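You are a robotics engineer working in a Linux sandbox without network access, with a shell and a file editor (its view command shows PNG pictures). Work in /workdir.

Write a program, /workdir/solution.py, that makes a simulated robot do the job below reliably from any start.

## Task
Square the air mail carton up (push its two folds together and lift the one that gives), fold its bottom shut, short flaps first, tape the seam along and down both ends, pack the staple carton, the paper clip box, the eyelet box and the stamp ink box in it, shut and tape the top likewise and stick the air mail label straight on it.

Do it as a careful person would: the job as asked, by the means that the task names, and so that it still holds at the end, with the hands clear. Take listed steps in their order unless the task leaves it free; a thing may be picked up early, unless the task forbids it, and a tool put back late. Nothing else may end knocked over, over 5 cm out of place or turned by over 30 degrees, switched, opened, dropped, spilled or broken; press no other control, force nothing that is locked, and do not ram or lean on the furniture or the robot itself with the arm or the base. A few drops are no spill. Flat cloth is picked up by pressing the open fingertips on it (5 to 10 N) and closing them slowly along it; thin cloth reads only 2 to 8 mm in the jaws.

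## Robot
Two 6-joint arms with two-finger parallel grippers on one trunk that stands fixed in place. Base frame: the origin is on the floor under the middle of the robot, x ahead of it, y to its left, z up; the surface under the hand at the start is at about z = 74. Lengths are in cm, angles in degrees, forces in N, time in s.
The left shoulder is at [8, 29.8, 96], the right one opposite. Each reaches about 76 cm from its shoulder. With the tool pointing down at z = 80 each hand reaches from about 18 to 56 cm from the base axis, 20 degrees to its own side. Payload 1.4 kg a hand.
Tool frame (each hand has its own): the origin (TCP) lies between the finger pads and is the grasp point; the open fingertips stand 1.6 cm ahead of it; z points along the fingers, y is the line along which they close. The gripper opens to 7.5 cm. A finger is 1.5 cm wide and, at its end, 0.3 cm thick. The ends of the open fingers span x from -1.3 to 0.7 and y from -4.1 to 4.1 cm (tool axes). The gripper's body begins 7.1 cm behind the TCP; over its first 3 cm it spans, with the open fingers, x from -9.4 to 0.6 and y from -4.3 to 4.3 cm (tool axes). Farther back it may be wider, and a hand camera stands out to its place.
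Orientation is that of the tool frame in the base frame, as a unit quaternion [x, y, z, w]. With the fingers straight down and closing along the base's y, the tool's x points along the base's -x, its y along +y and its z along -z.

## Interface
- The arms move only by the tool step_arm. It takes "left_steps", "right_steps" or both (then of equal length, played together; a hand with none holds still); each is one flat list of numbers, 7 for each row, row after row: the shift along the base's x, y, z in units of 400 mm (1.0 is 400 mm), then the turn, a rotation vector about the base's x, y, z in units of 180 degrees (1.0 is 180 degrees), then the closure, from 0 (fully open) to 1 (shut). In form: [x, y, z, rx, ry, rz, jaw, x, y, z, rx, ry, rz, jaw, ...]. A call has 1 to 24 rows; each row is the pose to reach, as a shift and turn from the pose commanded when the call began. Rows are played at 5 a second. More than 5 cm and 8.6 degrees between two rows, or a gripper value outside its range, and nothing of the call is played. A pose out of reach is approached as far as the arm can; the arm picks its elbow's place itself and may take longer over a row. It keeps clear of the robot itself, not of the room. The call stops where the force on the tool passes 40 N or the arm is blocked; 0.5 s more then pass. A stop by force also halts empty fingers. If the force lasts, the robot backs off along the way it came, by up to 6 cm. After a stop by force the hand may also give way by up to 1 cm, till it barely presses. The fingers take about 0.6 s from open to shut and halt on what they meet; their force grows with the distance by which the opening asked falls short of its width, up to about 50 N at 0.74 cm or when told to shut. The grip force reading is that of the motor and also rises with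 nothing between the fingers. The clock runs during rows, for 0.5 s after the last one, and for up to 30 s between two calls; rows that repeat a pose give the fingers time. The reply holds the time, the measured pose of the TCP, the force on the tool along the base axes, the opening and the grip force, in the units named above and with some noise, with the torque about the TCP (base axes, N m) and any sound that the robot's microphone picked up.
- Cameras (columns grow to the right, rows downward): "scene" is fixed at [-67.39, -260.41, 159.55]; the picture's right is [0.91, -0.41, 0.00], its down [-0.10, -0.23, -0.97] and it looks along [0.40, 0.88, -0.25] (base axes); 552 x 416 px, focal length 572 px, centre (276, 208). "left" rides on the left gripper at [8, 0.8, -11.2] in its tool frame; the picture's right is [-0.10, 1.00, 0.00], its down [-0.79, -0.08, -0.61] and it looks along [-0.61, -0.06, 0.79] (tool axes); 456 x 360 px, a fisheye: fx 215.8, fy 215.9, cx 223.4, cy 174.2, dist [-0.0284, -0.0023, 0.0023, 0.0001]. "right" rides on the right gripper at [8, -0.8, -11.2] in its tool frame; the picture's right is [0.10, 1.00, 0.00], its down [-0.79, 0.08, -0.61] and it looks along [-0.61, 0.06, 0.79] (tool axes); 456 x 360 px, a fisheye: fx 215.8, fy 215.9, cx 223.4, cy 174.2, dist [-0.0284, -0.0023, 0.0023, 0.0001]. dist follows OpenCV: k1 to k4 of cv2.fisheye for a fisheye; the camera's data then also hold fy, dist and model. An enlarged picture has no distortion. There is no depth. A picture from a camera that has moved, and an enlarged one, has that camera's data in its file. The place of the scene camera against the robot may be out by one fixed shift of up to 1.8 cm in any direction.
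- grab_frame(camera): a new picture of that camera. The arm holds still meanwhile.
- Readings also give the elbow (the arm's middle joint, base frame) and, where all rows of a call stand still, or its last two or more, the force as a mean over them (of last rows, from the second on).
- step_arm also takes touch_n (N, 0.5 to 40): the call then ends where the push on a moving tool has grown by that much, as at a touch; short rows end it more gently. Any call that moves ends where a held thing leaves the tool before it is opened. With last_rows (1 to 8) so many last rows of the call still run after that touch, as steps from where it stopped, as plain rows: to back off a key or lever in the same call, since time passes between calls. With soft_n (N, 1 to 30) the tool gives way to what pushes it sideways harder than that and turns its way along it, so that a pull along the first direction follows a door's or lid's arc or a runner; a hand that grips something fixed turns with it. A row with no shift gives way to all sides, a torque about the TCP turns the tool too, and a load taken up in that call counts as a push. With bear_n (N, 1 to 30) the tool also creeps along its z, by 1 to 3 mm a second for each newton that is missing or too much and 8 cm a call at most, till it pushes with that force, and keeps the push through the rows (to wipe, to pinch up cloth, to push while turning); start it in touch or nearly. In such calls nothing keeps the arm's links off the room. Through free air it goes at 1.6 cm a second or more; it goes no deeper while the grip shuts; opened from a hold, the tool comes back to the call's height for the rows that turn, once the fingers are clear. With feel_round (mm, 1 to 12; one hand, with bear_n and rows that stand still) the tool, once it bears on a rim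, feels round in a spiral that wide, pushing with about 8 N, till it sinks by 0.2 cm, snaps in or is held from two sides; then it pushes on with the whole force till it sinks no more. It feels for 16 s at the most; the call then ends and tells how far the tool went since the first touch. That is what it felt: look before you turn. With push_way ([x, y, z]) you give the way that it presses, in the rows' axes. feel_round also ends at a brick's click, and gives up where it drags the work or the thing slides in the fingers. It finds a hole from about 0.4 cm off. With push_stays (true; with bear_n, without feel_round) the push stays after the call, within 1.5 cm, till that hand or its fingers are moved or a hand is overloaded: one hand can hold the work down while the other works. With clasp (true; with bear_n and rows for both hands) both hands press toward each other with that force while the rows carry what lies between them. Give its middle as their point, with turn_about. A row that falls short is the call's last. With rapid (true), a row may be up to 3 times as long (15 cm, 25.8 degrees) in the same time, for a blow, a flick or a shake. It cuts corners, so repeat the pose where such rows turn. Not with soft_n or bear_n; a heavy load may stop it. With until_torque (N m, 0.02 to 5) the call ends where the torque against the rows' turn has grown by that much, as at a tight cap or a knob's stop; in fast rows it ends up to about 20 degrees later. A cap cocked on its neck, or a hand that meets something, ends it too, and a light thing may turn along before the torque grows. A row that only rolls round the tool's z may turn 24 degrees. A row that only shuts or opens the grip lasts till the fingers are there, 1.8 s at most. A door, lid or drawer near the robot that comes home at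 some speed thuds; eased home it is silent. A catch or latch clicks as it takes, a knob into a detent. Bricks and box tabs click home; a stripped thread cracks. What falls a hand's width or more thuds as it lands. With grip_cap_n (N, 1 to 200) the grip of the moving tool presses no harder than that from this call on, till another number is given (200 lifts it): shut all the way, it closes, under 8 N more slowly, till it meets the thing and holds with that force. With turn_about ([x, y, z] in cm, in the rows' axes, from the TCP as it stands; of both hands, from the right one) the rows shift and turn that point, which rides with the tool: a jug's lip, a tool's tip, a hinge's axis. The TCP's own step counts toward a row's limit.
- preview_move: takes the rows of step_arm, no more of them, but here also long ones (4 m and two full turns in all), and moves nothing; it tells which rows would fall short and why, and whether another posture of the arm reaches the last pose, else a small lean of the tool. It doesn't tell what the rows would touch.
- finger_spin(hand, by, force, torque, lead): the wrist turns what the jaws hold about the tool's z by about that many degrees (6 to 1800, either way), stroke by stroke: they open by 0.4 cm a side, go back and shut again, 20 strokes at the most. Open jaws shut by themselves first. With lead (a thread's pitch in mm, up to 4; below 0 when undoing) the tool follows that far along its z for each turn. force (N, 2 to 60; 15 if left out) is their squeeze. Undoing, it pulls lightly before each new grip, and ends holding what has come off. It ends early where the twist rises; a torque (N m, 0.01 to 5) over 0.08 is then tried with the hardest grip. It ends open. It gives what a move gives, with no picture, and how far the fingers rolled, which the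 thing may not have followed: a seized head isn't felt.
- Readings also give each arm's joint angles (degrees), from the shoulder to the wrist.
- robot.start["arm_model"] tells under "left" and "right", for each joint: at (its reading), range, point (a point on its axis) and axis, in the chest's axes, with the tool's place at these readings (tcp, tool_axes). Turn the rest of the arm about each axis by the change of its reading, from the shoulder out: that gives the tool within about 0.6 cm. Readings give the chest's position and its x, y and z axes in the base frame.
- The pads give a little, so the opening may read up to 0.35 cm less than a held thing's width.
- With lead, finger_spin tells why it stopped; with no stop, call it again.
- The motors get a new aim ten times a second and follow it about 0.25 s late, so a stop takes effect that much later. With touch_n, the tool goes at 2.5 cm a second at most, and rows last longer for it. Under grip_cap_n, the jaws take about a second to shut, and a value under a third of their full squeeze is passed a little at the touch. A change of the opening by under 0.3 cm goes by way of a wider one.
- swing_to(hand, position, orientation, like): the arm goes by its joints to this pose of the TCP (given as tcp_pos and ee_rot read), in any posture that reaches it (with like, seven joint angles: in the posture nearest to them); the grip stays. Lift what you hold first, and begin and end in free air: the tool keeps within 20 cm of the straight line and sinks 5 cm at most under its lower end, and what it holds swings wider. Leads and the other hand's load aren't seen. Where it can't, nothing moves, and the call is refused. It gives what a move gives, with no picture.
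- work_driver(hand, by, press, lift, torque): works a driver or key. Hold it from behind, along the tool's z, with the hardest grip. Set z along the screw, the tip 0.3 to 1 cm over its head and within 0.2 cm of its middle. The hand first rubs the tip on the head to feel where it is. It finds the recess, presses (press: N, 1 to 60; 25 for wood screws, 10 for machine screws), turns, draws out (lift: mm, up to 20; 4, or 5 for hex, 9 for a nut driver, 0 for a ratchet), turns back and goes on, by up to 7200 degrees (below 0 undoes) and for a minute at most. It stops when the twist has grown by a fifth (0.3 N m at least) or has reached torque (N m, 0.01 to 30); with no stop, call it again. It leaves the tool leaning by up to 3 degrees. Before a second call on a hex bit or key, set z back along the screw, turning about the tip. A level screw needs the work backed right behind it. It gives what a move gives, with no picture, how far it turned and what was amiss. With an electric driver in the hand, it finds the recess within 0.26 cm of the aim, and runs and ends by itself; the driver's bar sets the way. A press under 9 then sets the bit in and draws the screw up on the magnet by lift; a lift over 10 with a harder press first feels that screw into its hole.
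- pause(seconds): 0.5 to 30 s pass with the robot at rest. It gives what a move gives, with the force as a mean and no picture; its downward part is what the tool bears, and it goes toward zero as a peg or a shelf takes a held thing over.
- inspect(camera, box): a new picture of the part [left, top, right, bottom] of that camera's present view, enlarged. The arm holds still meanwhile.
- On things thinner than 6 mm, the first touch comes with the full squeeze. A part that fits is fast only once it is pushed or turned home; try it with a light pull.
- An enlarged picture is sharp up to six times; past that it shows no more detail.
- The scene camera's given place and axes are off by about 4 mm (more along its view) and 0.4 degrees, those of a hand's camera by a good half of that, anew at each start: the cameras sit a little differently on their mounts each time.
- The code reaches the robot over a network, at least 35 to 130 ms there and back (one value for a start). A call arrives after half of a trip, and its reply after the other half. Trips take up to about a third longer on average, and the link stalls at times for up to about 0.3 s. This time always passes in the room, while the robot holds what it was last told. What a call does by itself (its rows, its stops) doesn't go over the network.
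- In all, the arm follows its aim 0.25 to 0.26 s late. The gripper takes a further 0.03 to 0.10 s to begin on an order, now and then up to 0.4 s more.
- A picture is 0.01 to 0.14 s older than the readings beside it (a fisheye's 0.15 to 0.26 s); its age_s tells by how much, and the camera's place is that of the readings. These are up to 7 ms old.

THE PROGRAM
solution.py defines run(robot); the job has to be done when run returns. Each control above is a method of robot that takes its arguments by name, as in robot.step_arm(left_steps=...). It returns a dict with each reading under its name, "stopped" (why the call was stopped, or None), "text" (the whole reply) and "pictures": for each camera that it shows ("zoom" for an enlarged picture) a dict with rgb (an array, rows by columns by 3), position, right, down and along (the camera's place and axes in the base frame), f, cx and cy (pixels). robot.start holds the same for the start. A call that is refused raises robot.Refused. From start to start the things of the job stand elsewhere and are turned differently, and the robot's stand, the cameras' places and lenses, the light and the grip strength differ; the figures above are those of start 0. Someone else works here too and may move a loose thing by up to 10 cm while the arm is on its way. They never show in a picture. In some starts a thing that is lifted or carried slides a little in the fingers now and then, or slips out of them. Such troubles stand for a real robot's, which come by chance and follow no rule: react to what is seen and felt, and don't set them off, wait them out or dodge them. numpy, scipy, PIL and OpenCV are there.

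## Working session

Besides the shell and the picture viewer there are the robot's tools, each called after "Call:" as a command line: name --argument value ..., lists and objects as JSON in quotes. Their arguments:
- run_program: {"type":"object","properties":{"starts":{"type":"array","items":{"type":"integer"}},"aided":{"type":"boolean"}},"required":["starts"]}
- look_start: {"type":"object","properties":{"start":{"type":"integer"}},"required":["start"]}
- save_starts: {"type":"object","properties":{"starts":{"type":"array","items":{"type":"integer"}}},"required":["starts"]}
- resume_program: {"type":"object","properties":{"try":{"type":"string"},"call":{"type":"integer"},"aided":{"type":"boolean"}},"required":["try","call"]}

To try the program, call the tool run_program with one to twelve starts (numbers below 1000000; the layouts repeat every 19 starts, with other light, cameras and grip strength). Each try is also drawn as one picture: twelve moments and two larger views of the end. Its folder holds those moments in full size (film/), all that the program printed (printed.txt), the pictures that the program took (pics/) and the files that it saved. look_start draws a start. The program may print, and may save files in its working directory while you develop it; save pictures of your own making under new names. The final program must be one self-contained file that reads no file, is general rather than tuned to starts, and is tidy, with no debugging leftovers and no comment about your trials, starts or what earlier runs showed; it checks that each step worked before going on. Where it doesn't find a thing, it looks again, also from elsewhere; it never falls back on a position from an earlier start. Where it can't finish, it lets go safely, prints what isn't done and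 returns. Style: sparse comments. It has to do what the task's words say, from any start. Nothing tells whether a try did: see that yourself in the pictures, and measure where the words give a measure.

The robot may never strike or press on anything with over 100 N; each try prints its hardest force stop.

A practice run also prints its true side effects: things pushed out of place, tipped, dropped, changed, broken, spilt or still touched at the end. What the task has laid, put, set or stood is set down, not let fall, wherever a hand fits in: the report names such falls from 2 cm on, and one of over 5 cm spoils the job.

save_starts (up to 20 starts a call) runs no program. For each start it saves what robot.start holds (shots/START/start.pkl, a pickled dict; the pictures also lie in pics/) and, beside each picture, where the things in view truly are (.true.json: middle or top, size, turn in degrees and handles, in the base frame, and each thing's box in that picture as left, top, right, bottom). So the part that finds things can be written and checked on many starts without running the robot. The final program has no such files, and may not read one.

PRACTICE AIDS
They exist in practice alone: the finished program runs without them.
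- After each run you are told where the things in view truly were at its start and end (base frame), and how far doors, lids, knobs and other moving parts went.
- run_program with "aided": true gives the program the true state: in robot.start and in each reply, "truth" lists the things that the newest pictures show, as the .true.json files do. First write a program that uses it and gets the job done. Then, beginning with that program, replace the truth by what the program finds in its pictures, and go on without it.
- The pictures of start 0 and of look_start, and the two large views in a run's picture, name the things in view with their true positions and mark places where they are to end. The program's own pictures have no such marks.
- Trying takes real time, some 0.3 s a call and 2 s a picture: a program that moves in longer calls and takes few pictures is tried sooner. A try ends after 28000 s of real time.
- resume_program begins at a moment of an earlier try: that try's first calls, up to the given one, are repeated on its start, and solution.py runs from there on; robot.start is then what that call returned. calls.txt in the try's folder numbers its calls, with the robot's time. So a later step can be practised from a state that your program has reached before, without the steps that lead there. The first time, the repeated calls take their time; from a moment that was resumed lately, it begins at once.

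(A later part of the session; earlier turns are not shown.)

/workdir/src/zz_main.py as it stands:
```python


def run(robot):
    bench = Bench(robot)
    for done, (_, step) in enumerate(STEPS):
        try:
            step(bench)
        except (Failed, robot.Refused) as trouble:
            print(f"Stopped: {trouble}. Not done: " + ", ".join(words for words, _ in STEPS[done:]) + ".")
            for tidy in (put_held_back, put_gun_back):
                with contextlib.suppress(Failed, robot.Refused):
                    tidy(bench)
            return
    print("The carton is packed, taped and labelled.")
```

```bash
cd /workdir; sed -n '/^\[4[0-9]\]/,/^\[57\]/p' runs/048_start62/log.txt | grep -E "SEE|set_down:8" | cut -c1-150; grep -E "^\[2[0-9]\] SEE" runs/048_start62/log.txt | cut -c1-100;  echo; sed -n '/==== 5/,/lay_tape:5/p' runs/048_start59/log.txt | grep -E "SEE|SEAT|roll|hold_down|GUN|take_up" | head -22 | cut -c1-200; echo;  sed -n '/==== 9/,/lay_tape:5/p' runs/048_start74/log.txt | grep -E "SEE|SEAT|roll|hold_down|GUN|heard|go:" | head -18 | cut -c1-220
```

```text
[41] SEE gun (48.1 -35.1 76.9) hd 42  0.84/104 ERR(-0.4 0.2 -0.0)(-0.0 -0.0 0.3)
[44] SEE paper clip box (23.6 38.6 74.0) hd -6  0.79/42 ERR(-0.5 0.4 -0.0)(0.0 -0.0 0.1)
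[52] set_down:8 | l (30.9 55.0 75.1) e(-0.1 0.0 0.3) F(-1 -0 -1) w4.9  
[56] SEE paper clip box (31.0 55.2 74.0) hd 45  0.79/42 ERR(-0.5 0.3 0.0)(-0.0 -0.0 0.2)
[26] SEE carton (34.9 8.9 81.4) hd 149  shape(2 0 0 0 0 0 0 0 0) ERR(-0.3 0.0 -0.0)(0.1 0.1 0.2)(0 0
[26] SEE gun (49.9 -20.2 76.9) hd 26  ERR(-0.2 0.1 0.0)(0.0 0.0 -0.0)
[26] SEE label (57.7 -26.4 81.5) hd -16  ERR(-0.2 -0.1 -0.0)(-0.0 0.0 1.1)
[26] SEE poster (63.6 6.2 74.0) hd -5 
[26] SEE staple carton (45.6 37.3 74.0) hd 96  ERR(-0.5 0.4 -0.0)(0.0 0.0 0.0)
[26] SEE stamp ink box (37.2 45.7 74.0) hd 109  ERR(-0.6 0.2 -0.0)(0.0 -0.0 1.6)
[26] SEE paper clip box (23.7 38.4 74.0) hd -6  ERR(-0.4 0.2 -0.0)(0.0 -0.0 -0.2)
[26] SEE eyelet box (47.0 23.8 74.0) hd 83  ERR(-0.2 0.2 -0.0)(-0.0 -0.0 -0.3)
[29] SEE gun (49.9 -20.2 76.9) hd 26  0.85/102 ERR(-0.3 0.1 0.0)(0.0 0.0 0.5)

[140] SEE carton (41.2 2.7 86.1) hd 91  0.88/201 shape(87 50 94 52 93 2 -1 4 -1) ERR(-0.4 0.0 0.0)(-0.0 -0.0 -0.5)(0 -1 3 0 -1 0 -1 3 -1)
[148] SEE carton (41.8 1.7 86.1) hd 143  0.85/144 shape(87 48 94 51 93 0 -1 5 -1) ERR(-0.1 0.1 0.0)(0.1 -0.1 -0.5)(-0 -2 3 -1 -1 -2 -1 3 -1)
[151] SEE gun (43.1 -52.7 76.9) hd 25 UNSURE 0.49/66 0.49/66 0.37/49 0.38/51 ERR(-0.3 0.1 0.0)(-0.0 0.0 0.0)
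[155] SEE gun (43.4 -52.5 76.9) hd 26 seek2 0.54/59 ERR(-0.0 0.3 0.0)(-0.0 0.0 0.8)
[158] take_up:4 | r (24.3 -58.2 77.3) e(-0.1 -0.0 0.1) F(0 0 2) w5.5  bb=52 fb=50 lb=91 lw=87
[159] take_up:4 | r (24.1 -58.1 74.6) e(-0.3 0.0 -0.0) F(0 -1 0) w5.5  bb=52 fb=50 lb=91 lw=87
[160] take_up:5 | r (24.1 -58.2 74.6) e(-0.3 -0.0 -0.0) F(0 0 1) w2.2  bb=52 fb=50 lb=91 lw=87
[162] take_up:9 | r (27.0 -57.8 85.6) e(0.4 0.3 0.0) F(-1 -1 -5) w2.2  bb=52 fb=50 lb=91 lw=87
SEAT 0.76/106 seen (0.3 -8.5 1.0)(-18.5 0.0 2.7) true (0.4 -11.8 2.1)(-30.0 0.3 0.8)
[167] ~roll_strip:21 | l (36.7 5.5 100.2) e(-0.2 0.1 -0.1) F(-1 1 -1) w7.5  bb=52 fb=50 lb=91 lw=87 rb=94
[169] SEE carton (41.6 1.7 86.1) hd 143  0.93/142 shape(87 47 94 52 93 0 -1 5 -1) ERR(-0.3 0.2 0.0)(0.0 -0.0 -0.5)(-0 -4 3 0 -1 -2 -1 3 -1)
[170] hold_down:1 | l (36.6 5.3 96.5) e(-0.1 -0.0 0.1) F(1 -0 1) w7.5  bb=52 fb=50 lb=91 lw=87 rb=94
[171] hold_down:3 | l (35.5 6.2 92.7) e(-1.2 0.8 -1.0) r(2 3 0) F(-1 1 9) w7.5  bb=77 fb=76 lb=91 lw=87 rb=94
[172] hold_down:3 | l (35.4 6.3 91.8) e(-1.2 0.8 -1.0) r(3 3 0) F(-2 2 14) w5.0  bb=90 fb=90 lb=90 lw=87 rb=94
[173] hold_down:3 | l (35.5 6.1 91.7) e(-1.2 0.7 -0.2) F(-5 3 19) w3.2  bb=90 fb=90 lb=91 lw=87 rb=94
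[174] SEE carton (41.6 2.1 86.1) hd 143  0.83/116 shape(87 89 94 89 93 0 -1 5 -1) ERR(-0.4 0.4 0.0)(0.0 -0.0 -0.3)(0 -1 3 -1 -0 -0 -1 3 -1)
[175] roll:1 | r (55.7 -8.7 107.2) e(-0.3 0.1 0.4) F(1 0 -3) w2.2  bb=90 fb=90 lb=91 lw=87 rb=94
   GUN (-13.1 -3.9 -3.2) tilt 1 side -12 blade (-15.4 -3.5 -2.1)
[178] roll:1 | r (43.6 0.3 111.9) e(0.2 -0.4 -0.6) F(1 0 3) w2.2  bb=90 fb=90 lb=91 lw=87 rb=94
   GUN (-2.3 -3.3 1.2) tilt 13 side -11 blade (-4.2 -2.9 2.9)
[182] roll:1 | r (32.9 8.0 111.8) e(0.1 -0.6 -0.6) F(0 -1 0) w2.2  bb=90 fb=53 lb=91 lw=89 rb=94
   GUN (9.4 -3.1 1.2) tilt 17 side -10 blade (7.6 -2.7 2.9)

[423] SEE carton (40.7 3.0 79.3) hd 78  0.79/175 shape(88 85 93 81 93 52 95 52 93) ERR(-0.0 -0.1 0.1)(0.0 -0.1 -0.1)(-0 -5 3 -9 3 1 7 -1 2)
[431] SEE carton (42.7 2.5 79.3) hd 138  0.74/134 shape(88 84 93 82 93 49 95 50 93) ERR(0.2 -0.1 0.1)(0.1 -0.1 -0.1)(0 -6 3 -8 3 -1 7 -2 2)
[434] SEE gun (47.7 -36.3 76.9) hd 47  0.58/84 ERR(-0.2 -0.8 0.0)(-0.0 0.0 -1.7)
SEAT 0.60/93 seen (0.4 1.4 0.0)(3.7 -1.1 -1.4) true (0.6 0.7 -0.4)(2.1 -0.0 0.4)
[444] ~roll_strip:21 | l (38.0 6.0 94.0) e(-0.0 -0.7 0.4) F(-0 1 -0) w7.5  bt=53 fb=90 ft=50 lb=90 lt=88 lw=88 rt=91
[446] SEE carton (42.5 2.5 79.3) hd 138  0.86/126 shape(89 84 93 82 93 51 95 49 93) ERR(0.0 -0.1 0.1)(0.1 0.1 0.0)(0 -6 3 -8 3 0 7 -3 2)
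[447] hold_down:1 | l (37.8 6.0 90.0) e(-0.0 -0.6 0.4) F(0 0 2) w7.5  bb=90 bt=53 ft=50 lb=90 lt=88 lw=88 rt=91
[448] hold_down:3 | l (36.3 7.1 86.0) e(-1.4 0.4 -0.9) F(-1 1 10) w7.5  bb=90 bt=74 fb=90 ft=75 lb=90 lt=89 lw=88
[449] hold_down:3 | l (36.2 7.1 85.1) e(-1.5 0.4 -0.9) F(-2 2 12) w4.9  bb=90 bt=90 fb=90 ft=89 lb=90 lt=90 lw=88
[450] hold_down:3 | l (36.0 6.8 84.9) e(-1.7 0.1 -0.2) F(-7 5 20) w3.3  bb=90 bt=90 fb=90 ft=90 lb=90 lt=90 lw=88
[451] SEE carton (42.4 2.7 79.3) hd 138  0.80/140 shape(89 84 93 82 93 89 95 89 93) ERR(-0.2 0.1 0.1)(0.0 0.3 -0.2)(0 -6 3 -8 3 -1 5 -1 2)
[452] roll:1 | r (56.9 -6.5 100.6) e(-0.1 0.8 0.3) F(-1 1 -3) w2.2  bb=90 bt=90 fb=90 ft=90 lb=90 lt=90 lw=88
   GUN (-13.0 -2.0 -4.0) tilt 1 side -4 blade (-15.2 -1.9 -2.8)
   [453] heard: rip
   [455] heard: snap, rip
[455] roll:1 | r (45.6 3.7 105.6) e(0.2 0.3 -0.4) F(2 1 2) w2.2  bb=90 bt=90 fb=90 ft=90 lb=90 lt=90 lw=88
   GUN (-2.2 -1.5 1.0) tilt 13 side -3 blade (-4.1 -1.5 2.7)
   [459] heard: rip, rip, rip
```

```bash
cd /workdir && ls && wc -l src/*.py && cat final.sh mk.sh dry.sh && cat /tmp/sub.py
```

```text
__pycache__
dev
dry.sh
final.sh
lg.sh
mk.sh
mont.py
pics
runs
shots
show.sh
solution.py
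src
start0
tools_truth.py
   319 src/a_core.py
   100 src/b_things.py
   172 src/c_room.py
   276 src/d_eyes.py
   120 src/e_bench.py
   260 src/f_carry.py
   232 src/g_carton.py
   108 src/h_fold.py
   142 src/i_tape.py
    68 src/j_pack.py
   133 src/k_label.py
    20 src/y_run.py
   276 src/z_dev.py
    14 src/zz_main.py
  2240 total
#!/bin/bash
cd /workdir; cat src/[a-y]*.py src/zz_main.py > solution.py; python3 -m py_compile solution.py && echo built final
#!/bin/bash
# usage: mk.sh files...  -> solution.py = src/[a-y]*.py + dev aids + the files
cd /workdir; cat src/[a-y]*.py src/z_dev.py "$@" > solution.py; python3 -m py_compile solution.py && echo built
#!/bin/bash
cd /workdir; export OMP_NUM_THREADS=1 OPENBLAS_NUM_THREADS=1
python3 dev/dry.py $1 $(seq 0 9) > /tmp/a.txt 2>&1 & python3 dev/dry.py $1 $(seq 10 18) > /tmp/b.txt 2>&1; wait; cat /tmp/a.txt /tmp/b.txt
def sub(p,*pairs):
    s=open(p).read()
    for a,b in pairs:
        assert s.count(a)==1,(p,a,s.count(a))
        s=s.replace(a,b)
    open(p,'w').write(s)
def cut(p,a,b,new):
    s=open(p).read(); i=s.index(a); j=s.index(b,i) if b else len(s)
    open(p,'w').write(s[:i]+new+s[j:])
```

```bash
cd /workdir && cat src/a_core.py
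```

```text
"""Erect, tape, pack, shut and label an air mail carton with two arms."""
import contextlib
import copy
import functools
import itertools

import cv2
import numpy as np
from scipy.linalg import block_diag
from scipy.spatial.distance import cdist
from scipy.spatial.transform import Rotation

X, Y, Z = np.eye(3)
HANDS = ("left", "right")
SIDE = {"left": 1.0, "right": -1.0}
OTHER = {"left": "right", "right": "left"}
TABLE = 74.0


class Failed(Exception):
    """A step that did not work and cannot be mended."""


def vec(*a):
    return np.array(a, float)


def unit(v):
    v = np.asarray(v, float)
    return v / np.linalg.norm(v)


def rot(axis, degrees):
    return cv2.Rodrigues(unit(axis) * np.radians(degrees))[0]


def turn(rotation_vector):
    return cv2.Rodrigues(np.radians(rotation_vector))[0]


def rotvec(R):
    return Rotation.from_matrix(R).as_rotvec(degrees=True)


def wrap(angle, period=360.0):
    return (angle + period / 2) % period - period / 2


def heading(v):
    return np.degrees(np.arctan2(v[1], v[0]))


def flat(degrees):
    return vec(np.cos(np.radians(degrees)), np.sin(np.radians(degrees)), 0)


def frame(z, x):
    """Axes with z as given and x as near as possible to the given one."""
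    z = unit(z)
    x = unit(x - z * np.dot(x, z))
    return np.column_stack([x, np.cross(z, x), z])


def down(yaw=0.0, lean=0.0):
    """Fingers down with the camera behind them; a lean lifts the tips toward the yaw."""
    return rot(Z, yaw) @ rot(Y, -lean) @ frame(-Z, -X)


class Pose:
    """A rigid placement: position p and axes R."""

    def __init__(self, p=(0, 0, 0), R=np.eye(3)):
        self.p, self.R = np.array(p, float), np.array(R, float)

    def __matmul__(self, other):
        if isinstance(other, Pose):
            return Pose(self.p + self.R @ other.p, self.R @ other.R)
        return self.p + np.asarray(other, float) @ self.R.T

    def inv(self):
        return Pose(-self.R.T @ self.p, self.R.T)

    def shifted(self, d):
        return Pose(self.p + d, self.R)

    def turned(self, axis, degrees, about=None):
        Q = rot(axis, degrees)
        about = self.p if about is None else np.asarray(about, float)
        return Pose(about + Q @ (self.p - about), Q @ self.R)

    def toward(self, other, t):
        return Pose(self.p + t * (other.p - self.p), turn(t * rotvec(other.R @ self.R.T)) @ self.R)

    def gap(self, other):
        return np.linalg.norm(other.p - self.p), np.linalg.norm(rotvec(other.R @ self.R.T))

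    def near(self, other, distance, angle):
        return max(np.divide(self.gap(other), (distance, angle))) < 1


# ---------------------------------------------------------------- arm model

UPPER, FORE, FORE_BEND = 26.4, np.hypot(24.5, 6.0), np.degrees(np.arctan2(6.0, 24.5))
STIFFNESS = vec(80, 80, 80, 10, 10, 10)
FRICTION = vec(0.27, 0.52, 0.52, 0.4, 0.43, 0.37)
TIP = vec(-0.2, 0, 1.6)
OPEN = 7.5
LIMITS = np.array([[-148, 148], [-88, 118], [22, 175], [-88, 88], [2, 178], [-118, 118]], float)


def joints(hand, pose):
    """The six joint angles for a tool pose, and the arm's spare length."""
    x, _, z = pose.R.T
    wrist = pose.p - 16.63 * z - 4.4 * x - vec(6, 30 * SIDE[hand], 96)
    q1 = heading(wrist)
    out, side = flat(q1), flat(q1 + 90)
    pitch = np.degrees(np.arctan2(-z[2], z @ out))
    swing = np.degrees(np.arcsin(np.clip(z @ side, -1, 1)))
    r = wrist @ out - 2 - 7.4 * np.cos(np.radians(pitch))
    h = wrist[2] + 7.4 * np.sin(np.radians(pitch))
    d = np.hypot(r, h)
    bend = np.degrees(np.arccos(np.clip((d * d - UPPER ** 2 - FORE ** 2) / (2 * UPPER * FORE), -1, 1)))
    q2 = np.degrees(np.arctan2(r, h) - np.arctan2(FORE * np.sin(np.radians(bend)),
                                                  UPPER + FORE * np.cos(np.radians(bend))))
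    q3 = bend + FORE_BEND
    q4 = wrap(pitch - (q2 + q3 - 90))
    rest = rot(Z, q1) @ rot(Y, pitch) @ rot(Z, swing) @ frame(X, -Z)
    roll = heading(rest.T @ x)
    return vec(q1, q2, q3, q4, 90 + swing, roll), UPPER + FORE - d


def chain(hand, q):
    """The tool pose at these joint angles, with each joint's place and axis."""
    base, plane = vec(6, 30 * SIDE[hand], 96), rot(Z, q[0])
    shoulder = base + 2 * plane[:, 0]
    elbow = shoulder + UPPER * (plane @ rot(Y, q[1]))[:, 2]
    knuckle = elbow + FORE * (plane @ rot(Y, q[1] + q[2] - FORE_BEND))[:, 2]
    link = plane @ rot(Y, q[1] + q[2] + q[3] - 90)
    wrist = knuckle + 7.4 * link[:, 0]
    R = link @ rot(Z, q[4] - 90) @ frame(X, -Z) @ rot(Z, q[5])
    places = np.array([base, shoulder, elbow, knuckle, wrist, wrist])
    axes = np.array([Z, plane[:, 1], plane[:, 1], plane[:, 1], link[:, 2], R[:, 2]])
    return Pose(wrist + 16.63 * R[:, 2] + 4.4 * R[:, 0], R), places, axes


def tip(point, R):
    """The tool pose that has the fingertips at the point."""
    return Pose(point - R @ TIP, R)


def margin(hand, pose):
    """How many degrees the pose keeps from the nearest joint stop or from full stretch."""
    q, spare = joints(hand, pose)
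    room = np.minimum(q - LIMITS[:, 0], LIMITS[:, 1] - q)
    room[4] -= 8
    return min(room.min(), 8 * spare)


def twist(place, axis, about):
    """The shift and turn of a point for one degree round an axis through a place."""
    return np.r_[np.radians(np.cross(axis, about - place)), axis]


class Flaws:
    """How far an arm truly is from its readings: joint offsets, its base's shift and tilt, its camera's seat."""

    SPREAD = vec(0.6, 1.0, 0.8, 2.4, 0.9, 2.4, 0.45, 0.5, 0.4, 0.3, 0.5, 0.2, 0.2, 0.25, 0.3, 0.3, 0.3)

    def __init__(self, hand, values=np.zeros(17)):
        self.hand, self.values = hand, values
        self.foot = vec(6, 30 * SIDE[hand], 96)
        usual, places, axes = chain(hand, joints(hand, Pose((38, 22 * SIDE[hand], 84), down()))[0])
        turns = [(p, a) for p, a in zip(places, axes)] + [(self.foot, X), (self.foot, Y)]
        self.made_up = np.array([twist(p, a, usual.p)[:3] for p, a in turns])
        tilt = vec(*values[9:11] + (-0.25 * SIDE[hand], -0.9), 0)
        shift = values[6:9] + (0, 0.4 * SIDE[hand], 0.15) - np.r_[values[:6], tilt[:2]] @ self.made_up
        self.base = Pose(self.foot + shift, turn(tilt)) @ Pose(-self.foot)
        self.seat = Pose(values[11:14], turn(values[14:]))

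    def offsets(self, q):
        pose, places, axes = chain(self.hand, q)
        weight = np.einsum("ij,ij->i", axes, np.cross(pose @ (-3.5, 0, -11) - places, -0.1 * Z))
        return self.values[:6] + weight * (0, 0, 0, 0.45, 1.0, 1.0) + (0, 0.7, 0, 0, 0, 0)

    def true(self, read):
        q = joints(self.hand, read)[0]
        return self.base @ chain(self.hand, q + self.offsets(q))[0]

    def levers(self, tool, camera):
        """How each of the values shifts and turns the camera."""
        _, places, axes = chain(self.hand, joints(self.hand, tool)[0])
        turns = [(p, a) for p, a in zip(places, axes)] + [(self.foot, X), (self.foot, Y)]
        turns = np.array([twist(p, a, camera.p) for p, a in turns]) - np.pad(self.made_up, ((0, 0), (0, 3)))
        return np.vstack([turns[:6], np.eye(3, 6), turns[6:], np.kron(np.eye(2), camera.R.T)]).T

    def command(self, pose, forces, trail):
        """The command under which the soft arm stands at the pose and exerts these (force, tool point) pairs.

        The trail is dragged behind the joints, to tell which way friction acts. At a joint's stop the first
        pair's point keeps its place and the orientation gives way."""
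        pose, point = self.base.inv() @ pose, forces[0][1]
        q = joints(self.hand, pose)[0]
        reached, places, axes = chain(self.hand, q)
        torques = sum(np.einsum("ij,ij->i", axes, np.cross((pose @ at - places) / 100, force)) for force, at in forces)
        q = q - self.offsets(q) + np.degrees(torques / STIFFNESS)
        trail[:] = np.clip(trail, q - 0.5, q + 0.5)
        q = q + 2 * FRICTION * (q - trail)
        goal = chain(self.hand, q)[0] @ point + pose @ point - reached @ point
        for _ in range(10):
            q = np.clip(q, *LIMITS.T)
            reached, places, axes = chain(self.hand, q)
            miss = goal - reached @ point
            if np.linalg.norm(miss) < 0.02:
                break
            levers = np.cross(axes, reached @ point - places) * ((q > LIMITS[:, 0]) & (q < LIMITS[:, 1]))[:, None]
            q = q + np.degrees(levers @ np.linalg.solve(levers.T @ levers + 9 * np.eye(3), miss))
        return reached


class Arms:
    """Moves both arms. A waypoint is a pose, or a pose and the force that the hand is to exert there."""

    def __init__(self, robot):
        self.robot = robot
        self.last = robot.start
        self.flaws = {h: Flaws(h) for h in HANDS}
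        self.want = {h: self.pose(h) for h in HANDS}
        self.told = {h: self.read(h) for h in HANDS}
        self.trail = {h: joints(h, self.read(h))[0] for h in HANDS}
        self.push = {h: np.zeros(3) for h in HANDS}
        self.point = {h: TIP for h in HANDS}
        self.load = {h: (np.zeros(3), TIP) for h in HANDS}
        self.opening = {h: OPEN for h in HANDS}

    def read(self, hand):
        return Pose(self.last[hand + "_tcp_pos"], Rotation.from_quat(self.last[hand + "_ee_rot"]).as_matrix())

    def pose(self, hand):
        return self.flaws[hand].true(self.read(hand))

    def tip(self, hand):
        return self.pose(hand) @ TIP

    def force(self, hand):
        return np.array(self.last.get(hand + "_mean force", self.last[hand + "_force"]))

    def width(self, hand):
        return self.last[hand + "_gripper_width"]

    def wait(self, seconds=0.5):
        self.last = self.robot.pause(seconds=seconds)

    def move(self, left=None, right=None, speed=20.0, spin=40.0, opening=None, hold=0, **options):
        """Go through one waypoint or a list of them a hand; returns why that was cut short, or None."""
        paths = {h: p if isinstance(p, list) else [p] for h, p in zip(HANDS, (left, right)) if p is not None}
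        legs = max(len(p) for p in paths.values())
        for h, p in paths.items():
            p = [w if isinstance(w, tuple) else (w, np.zeros(3)) for w in p]
            paths[h] = [(self.want[h], self.push[h])] + p + p[-1:] * (legs - len(p))
            asked = opening.get(h) if isinstance(opening, dict) else opening
            self.opening[h] = self.opening[h] if asked is None else asked

        def lasts(a, b):
            far, angle = a[0].gap(b[0])
            return max(far / speed, angle / spin, np.linalg.norm(b[1] - a[1]) / (3 * speed), 1e-6)

        ends = np.cumsum([0] + [max(lasts(p[i], p[i + 1]) for p in paths.values()) for i in range(legs)])
        marks = [0.0]
        for end in ends[1:]:
            if end - marks[-1] > 0.12 or end == ends[-1]:
                marks += list(np.linspace(marks[-1], end, max(int(np.ceil((end - marks[-1]) * 5 - 1e-6)), 1) + 1)[1:])
        rows, before = [], self.told
        for t in marks[1:] + marks[-1:] * hold:
            i = int(np.clip(np.searchsorted(ends, t - 1e-9) - 1, 0, legs - 1))
            share = min((t - ends[i]) / (ends[i + 1] - ends[i]), 1.0)
            row = {}
            for h, p in paths.items():
                push = p[i][1] + share * (p[i + 1][1] - p[i][1])
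                row[h] = self.flaws[h].command(p[i][0].toward(p[i + 1][0], share),
                                               [(push, self.point[h]), self.load[h]], self.trail[h])
            parts = max(int(max(np.divide(before[h].gap(row[h]), (4.9, 8.5)))) + 1 for h in row)
            rows += [{h: before[h].toward(row[h], (k + 1) / parts) for h in row} for k in range(parts)]
            before = row
        why = self._play(rows, options)
        for h, p in paths.items():
            self.want[h], self.push[h] = (self.pose(h), np.zeros(3)) if why else p[-1]
        return why

    def _play(self, rows, options):
        size = -(-len(rows) // -(-len(rows) // 24))
        for first in range(0, len(rows), size):
            part = {h: [row[h] for row in rows[first:first + size]] for h in rows[0]}
            steps = {h + "_steps": [float(v) for pose in poses for v in
                                    (*(pose.p - self.told[h].p) / 40, *rotvec(pose.R @ self.told[h].R.T) / 180,
                                     1 - self.opening[h] / OPEN)] for h, poses in part.items()}
            self.last = self.robot.step_arm(**steps, **options)
            short = [h for h in part if any(k.startswith(h + " hand out of reach") for k in self.last)]
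            why = self.last["stopped"] or ("out of reach" if short else None)
            for h, poses in part.items():
                if h in short or "the measured one" in (why or ""):
                    self.told[h] = self.read(h)
                elif why:
                    way = [a.toward(b, t) for a, b in zip([self.told[h]] + poses, poses) for t in np.linspace(0, 1, 21)]
                    self.told[h] = min(way, key=lambda p: np.dot(p.gap(self.read(h)), (1.0, 0.2)))
                else:
                    self.told[h] = poses[-1]
            if why:
                return why
        return None

    def go(self, hand, path, **options):
        return self.move(**{hand: path}, **options)

    def shift(self, hand, by, **options):
        return self.go(hand, self.want[hand].shifted(by), **options)

    def grip(self, hand, opening, **options):
        self.go(hand, (self.want[hand], self.push[hand]), opening=opening, **options)
        return self.width(hand)
```

```bash
cd /workdir && cat src/b_things.py src/c_room.py
```

```text
# ---------------------------------------------------------------- the things, as sets of boxes

LENGTH, WIDTH, CARD, FLAP = 21.0, 14.0, 0.38, 7.1
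ROLL, LEANING = vec(-10.65, 5.95, 0), rot(Y, 28)
BOXES = {"staple carton": ("green", (7.5, 4.5, 3.0)), "stamp ink box": ("purple", (8.5, 3.4, 3.4)),
         "paper clip box": ("red", (7.0, 5.0, 2.4)), "eyelet box": ("yellow", (5.5, 4.0, 2.8))}


def box(middle, size, R=np.eye(3)):
    """A box as the 3 x 4 map of the cube from -1 to 1."""
    return np.column_stack([R * np.array(size) / 2, middle])


def drum(middle, radius, height, count):
    half = np.pi / count / 2
    return [box(middle, (2 * radius * np.cos(half), 2 * radius * np.sin(half), height), rot(Z, 180 * k / count))
            for k in range(count)]


def carton_boxes(shape):
    """x runs along the seam, z from the bottom to the top.

    Shape: the corners' angle, then the angles of the bottom and of the top flaps, long and short by turns."""
    a, b = vec(-LENGTH / 2, -WIDTH / 2, 0), vec(LENGTH / 2, -WIDTH / 2, 0)
    side = WIDTH * flat(180 - shape[0])
    corners = [a, b, b + side, a + side]
    boxes = []
    for k in range(4):
        along = corners[(k + 1) % 4] - corners[k]
        length = np.linalg.norm(along)
        along = along / length
        out, hinge = vec(along[1], -along[0], 0), 4.65 if k % 2 else 5.05
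        middle = corners[k] + along * length / 2 + out * CARD / 2
        boxes.append(box(middle, (length + 0.3, CARD, 2 * hinge), np.column_stack([along, out, Z])))
        for up, angle in ((-Z, shape[1 + k]), (Z, shape[5 + k])):
            c, s = np.cos(np.radians(angle)), np.sin(np.radians(angle))
            way = c * up - s * out
            boxes.append(box(middle + hinge * up + way * FLAP / 2, (length - 0.2, CARD, FLAP),
                             np.column_stack([along, c * out + s * up, way])))
    return boxes


def gun_boxes(_):
    """The origin is the roller's middle; x runs from the handle to it and y toward the roll."""
    return (drum(ROLL, 5.33, 4.8, 10) + [box((-4.15, 4.6, 0), (13.6, 0.1, 4.8), rot(Z, -57))]
            + drum(ROLL + 2.42 * Z, 3.62, 0.1, 8) + [box((-23.0, 3.15, -0.25), (12.95, 1.9, 2.7))])


class Thing:
    """A pose, a shape that sets its boxes, each box's colour, and points whose colours tell it from other things.

    It counts as seen where the share "sure" of its outline is found."""

    def __init__(self, build, colours, sure=0.0, shape=(), probes=()):
        self.build, self.colours, self.sure, self.probes = build, np.array(colours), sure, probes
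        self.pose, self.shape = Pose(), np.array(shape, float)

    def at(self, pose=None, shape=None):
        thing = copy.copy(self)
        thing.pose, thing.shape = pose or self.pose, np.array(self.shape if shape is None else shape, float)
        return thing

    def boxes(self):
        boxes = self.pose.R @ np.array(self.build(self.shape))
        boxes[:, :, 3] += self.pose.p
        return boxes

    def stepped(self, step):
        return self.at(Pose(self.pose.p + step[:3], turn(step[3:6]) @ self.pose.R), self.shape + step[6:])


def lattice(xs, ys, zs):
    return np.array(list(itertools.product(xs, ys, zs)), float)


def small_box(name):
    colour, size = BOXES[name]
    return Thing(lambda shape: [box((0, 0, shape[2] / 2), shape)], [colour], 0.42, size,
                 [(lattice((-0.4, 0, 0.4), (-0.36, 0.36), (0.3, 0.8)) * size, [colour])])


CARTON = Thing(carton_boxes, ["card"] * 12, 0.7, [90] + [0] * 8)
FLAT_CARTON = Thing(carton_boxes, ["card"] * 12, 0.7, [2] + [0] * 8, [
    (lattice((-22, -15, -7, 1, 8), (-6.3,), (-10, -7, 0, 7, 10)), ["card"]),
    (np.vstack([lattice((-27, 13), (-7,), (-9, 0, 9)), lattice((-20, -7, 6), (-7,), (-15, 15))]), ["table"])])
GUN = Thing(gun_boxes, ["orange"] * 11 + ["blue"] * 9, 0.52, probes=[
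    ([ROLL + 2.4 * Z + 4.4 * flat(a) for a in range(0, 360, 60)], ["orange"]),
    ([ROLL + 2.4 * Z] + [(x, 3.15, 0) for x in (-28, -26, -24, -21, -19)], ["blue"])])
LABEL = Thing(lambda _: [box((0, 0, 0), (11.4, 7.5, 0.05))], ["white"], 0.6, probes=[
    (lattice((-4.2, 0, 4.2), (-2.6, 0, 2.6), (0,)), ["white"]), (lattice((-7.2, 7.2), (-2.5, 0, 2.5), (0,)), ["dark"]),
    (lattice((-4, 0, 4), (-5.2,), (0,)), ["dark"]), (lattice((-4, 0, 4), (5.2,), (0,)), ["dark"])])
HELD_LABEL = Thing(LABEL.build, ["paper"], 0.3)
FEEDER = Thing(lambda _: [box((2.6, 0, -3.6), (11.8, 12.0, 7.8))], ["black"])
POSTER = Thing(lambda _: [box(LEANING[:, 2] * 15.5, (0.3, 42.5, 31), LEANING)], ["white"], 0.42, probes=[
    (lattice((0,), (-19, -10, 0, 10, 19), (1.5, 8, 15)) @ LEANING.T, ["white", "card"]),
    (lattice((0,), (-12, -4, 4, 12), (6, 16, 24)) @ LEANING.T, ["card"]),
    (np.vstack([lattice((-2.5,), (-18, -6, 6, 18), (0,)), lattice((0,), (-24, 24), (0,))]), ["table"])])
POSTER_STAND = Thing(lambda _: [box((12, 0, 6), (11, 42.5, 12))], ["white"])


# ---------------------------------------------------------------- keeping clear of things

def beads(a, b, radius, count):
    return np.column_stack([np.linspace(a, b, count), np.full(count, radius)])


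def placed(pose, balls):
    return np.column_stack([pose @ balls[:, :3], balls[:, 3]])


@functools.cache
def hand_balls(hand, opening):
    """The gripper as balls (x, y, z, radius) in the tool frame; the first six are its camera."""
    balls = [[(8.5, 0.8 * SIDE[hand], -11.9, 1.9)], beads((0, 0, -11.9), (6, 0.8 * SIDE[hand], -11.9), 0.9, 5),
             beads((-4.4, 0, -10), (-4.4, 0, -17), 3.1, 3)]
    for side in (-1, 0, 1):
        balls.append(beads((-7.8, 2.7 * side, -8.3), (-0.9, 2.7 * side, -8.3), 2.0, 3))
    for side in (-1, 1):
        for z, flare, thick, count in ((1.3, -0.9, 0.3, 2), (0, -1.9, 0.5, 2), (-1.5, -3.1, 0.7, 3), (-3, -4.9, 1.4, 4),
                                       (-4.4, -7.5, 2.1, 4), (-6, -9.3, 3.2, 4)):
            y, r = side * (opening + thick) / 2, max(thick / 2, 0.3)
            balls.append(beads((0.65 - r, y, z), (flare + r, y, z), r, count))
    return np.vstack(balls)


def arm_balls(hand, pose, opening=0.0):
    """The upper arm (six balls), forearm, wrist and gripper as balls in the base frame."""
    _, (_, shoulder, elbow, knuckle, wrist, _), axes = chain(hand, joints(hand, pose)[0])
    bend = knuckle - rot(axes[2], FORE_BEND) @ unit(knuckle - elbow) * 24.5
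    return np.vstack([beads(shoulder, elbow, 4.2, 6), beads(bend, knuckle, 3.8, 8),
                      beads(wrist, wrist + 5 * axes[4], 3.5, 3), placed(pose, hand_balls(hand, round(opening, 1)))])


def apart(a, b):
    return (cdist(a[:, :3], b[:, :3]) - a[:, None, 3] - b[:, 3]).min()


def clear_of(balls, boxes):
    half = np.linalg.norm(boxes[:, :, :3], axis=1)
    out = np.abs((balls[:, :3] - boxes[:, None, :, 3]) @ (boxes[:, :, :3] / half[:, None])) - half[:, None]
    return (np.linalg.norm(np.maximum(out, 0), axis=2) + np.minimum(out.max(axis=2), 0) - balls[:, 3]).min()


def by_joints(hand, poses, count):
    """So many poses, evenly spread along the joints' straight way through the given ones."""
    q = np.array([joints(hand, pose)[0] for pose in poses])
    along = np.cumsum([0, *np.abs(np.diff(q, axis=0) * (1, 1, 1, 0.7, 0.6, 0.4)).max(axis=1) + 1e-6])
    marks = np.linspace(0, along[-1], count + 1)[1:]
    return [chain(hand, row)[0] for row in np.column_stack([np.interp(marks, along, column) for column in q.T])]


def facing(hand, yaw, pitch, swing=0.0, roll=0.0):
    """Tool axes: pitched down from the yaw, swung toward the other hand, and rolled."""
    return rot(Z, yaw) @ rot(Y, pitch) @ rot(Z, -SIDE[hand] * swing) @ frame(X, -Z) @ rot(Z, SIDE[hand] * roll)


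def stance(hand, x, y, z, yaw, pitch, swing=0.0, roll=0.0):
    """A pose given for the left hand, mirrored for the right."""
    return Pose((x, SIDE[hand] * y, z), facing(hand, SIDE[hand] * yaw, pitch, swing, roll))


def leaning(yaw, lean, roll=0.0):
    """Tool axes for a hand whose body leans toward the yaw."""
    return down(yaw + 180, lean) @ rot(Z, roll)


HOME = {h: stance(h, 30, 36, 101, 0, 78) for h in HANDS}
FIXTURES = np.array([box((2, 0, 81.5), (28, 90, 7)), box((-7, 0, 110), (9, 9, 50))])
NOTHING = np.zeros((0, 4))


class Room:
    """What stands about, and how the hands get past it."""

    def __init__(self, arms):
        self.arms, self.things = arms, {}
        self.held = {h: NOTHING for h in HANDS}
        self.fixed = {"table": [box((50, 0, 78), (64, 200, 8))], "walls": [box((56, 0, 95), (2, 200, 60), LEANING)]}

    def obstacles(self, but=()):
        boxes = {**self.fixed, **{name: thing.boxes() for name, thing in self.things.items()}}
        return np.concatenate([FIXTURES] + [boxes[name] for name in boxes if name not in but])

    def balls(self, hand, pose, opening=None):
        opening = self.arms.opening[hand] if opening is None else opening
        return np.vstack([arm_balls(hand, pose, opening), placed(pose, self.held[hand])])

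    def gap(self, hand, pose, obstacles, opening=None):
        balls = self.balls(hand, pose, opening)
        return min(clear_of(balls[6:], obstacles), apart(balls[17:], balls[:6]) - 1)

    def ease(self, hand, path, obstacles, opening=None):
        """The least room that the hand has on this path: to things in cm, to its joints' stops in 8 degrees."""
        poses = [w[0] if isinstance(w, tuple) else w for w in path]
        least = min(margin(hand, pose) for pose in poses) / 8
        return least if least < 0 else min(least, *(self.gap(hand, pose, obstacles, opening) for pose in poses))

    def easiest(self, hand, options, path, but=(), opening=None, enough=2.5):
        """The first option whose path has room enough, or else the one with most, and its room."""
        obstacles, best = self.obstacles(but), (None, -np.inf)
        for option in options:
            ease = self.ease(hand, path(option), obstacles, opening)
            if ease > best[1] + 0.05:
                best = option, ease
            if ease >= enough:
                break
        return best

    def ways(self, hand, goal, opening, slack):
        """Ways to the goal that keep clear of the room, the simplest first."""
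        start, obstacles = self.arms.want[hand], self.obstacles()
        ends = [(pose, self.gap(hand, pose, obstacles, opening) - 0.3, margin(hand, pose)) for pose in (start, goal)]
        least = min(8, ends[0][2] - 1, ends[1][2] - 1) - 3 * slack

        def free(pose):
            wanted = min(3.0, *(gap + 0.25 * pose.gap(end)[0] for end, gap, _ in ends)) - slack
            return margin(hand, pose) > least and self.gap(hand, pose, obstacles, opening) > wanted

        def offs(pose):
            near = [pose.shifted(by) for by in (7 * Z, 13 * Z, -7 * pose.R[:, 2], 8 * SIDE[hand] * Y + 5 * Z)]
            return [[]] + [[off] for off in near if all(free(p) for p in by_joints(hand, [pose, off], 3))]

        pairs = [(a, b) for a in offs(start) for b in offs(goal)]
        vias = sorted((a + middle + b for a, b in pairs for middle in ([], [HOME[hand]])), key=len)
        dice = np.random.default_rng(0)
        between = (joints(hand, start)[0] + joints(hand, goal)[0]) / 2
        for k in range(len(vias) + 150):
            if k >= len(vias):
                a, b = pairs[dice.integers(len(pairs))]
                q = np.clip(between + dice.normal((0, -15, 0, -10, 0, 0), (25, 15, 20, 25, 25, 30)), *LIMITS.T)
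                vias.append(a + [chain(hand, q)[0]] + b)
            if all(free(pose) for pose in vias[k]):
                way = by_joints(hand, [start] + vias[k] + [goal], 20)
                if all(free(way[i]) for i in np.argsort(np.arange(20) * 7 % 20)):
                    yield way

    def travel(self, left=None, right=None, opening=None, **options):
        """Takes the hands to these poses through free air, by another way if they are stopped."""
        goals = {h: goal for h, goal in zip(HANDS, (left, right)) if goal is not None}
        asked = opening if isinstance(opening, dict) else {h: opening for h in goals}
        for skip in range(3):
            moves = next(filter(None, (self.route(goals, asked, skip, slack) for slack in (0, 0.8, 1.6, 2.4))), None)
            if not moves:
                raise Failed("there is no free way for the hands")
            if not any(self.arms.move(**paths, opening=asked, **options) for paths in moves):
                return
        raise Failed("the hands are held up on their way")

    def route(self, goals, asked, skip, slack):
        """The moves, of both hands at once or of one after the other, that keep the arms apart."""
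        arms = self.arms
        wide = {h: max(arms.opening[h], asked.get(h) or 0) for h in HANDS}
        finders = {h: itertools.islice(self.ways(h, goals[h], wide[h], slack), skip, None) if h in goals else iter([[arms.want[h]]])
                   for h in HANDS}
        first = {h: self.balls(h, arms.want[h], wide[h]) for h in HANDS}
        last = {h: self.balls(h, goals.get(h, arms.want[h]), wide[h]) for h in HANDS}
        wanted = min(2.5, apart(*first.values()) - 0.3, apart(*last.values()) - 0.3) - slack / 2
        found = {h: [] for h in HANDS}
        for _ in range(12):
            for h in HANDS:
                found[h] += [(way, [self.balls(h, p, wide[h]) for p in way]) for way in itertools.islice(finders[h], 1)]
            for (way_l, balls_l), (way_r, balls_r) in itertools.product(found["left"], found["right"]):
                left, right = {"left": way_l}, {"right": way_r}
                for moves, pairs in (
                        ([left | right], zip(balls_l, balls_r)),
                        ([left, right], [(b, first["right"]) for b in balls_l] + [(last["left"], b) for b in balls_r]),
                        ([right, left], [(first["left"], b) for b in balls_r] + [(b, last["right"]) for b in balls_l])):
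                    if (len(moves) > 1 or len(goals) > 1) and all(apart(a, b) > wanted for a, b in pairs):
                        return [paths for paths in moves if paths.keys() <= goals.keys()]
        return None
```

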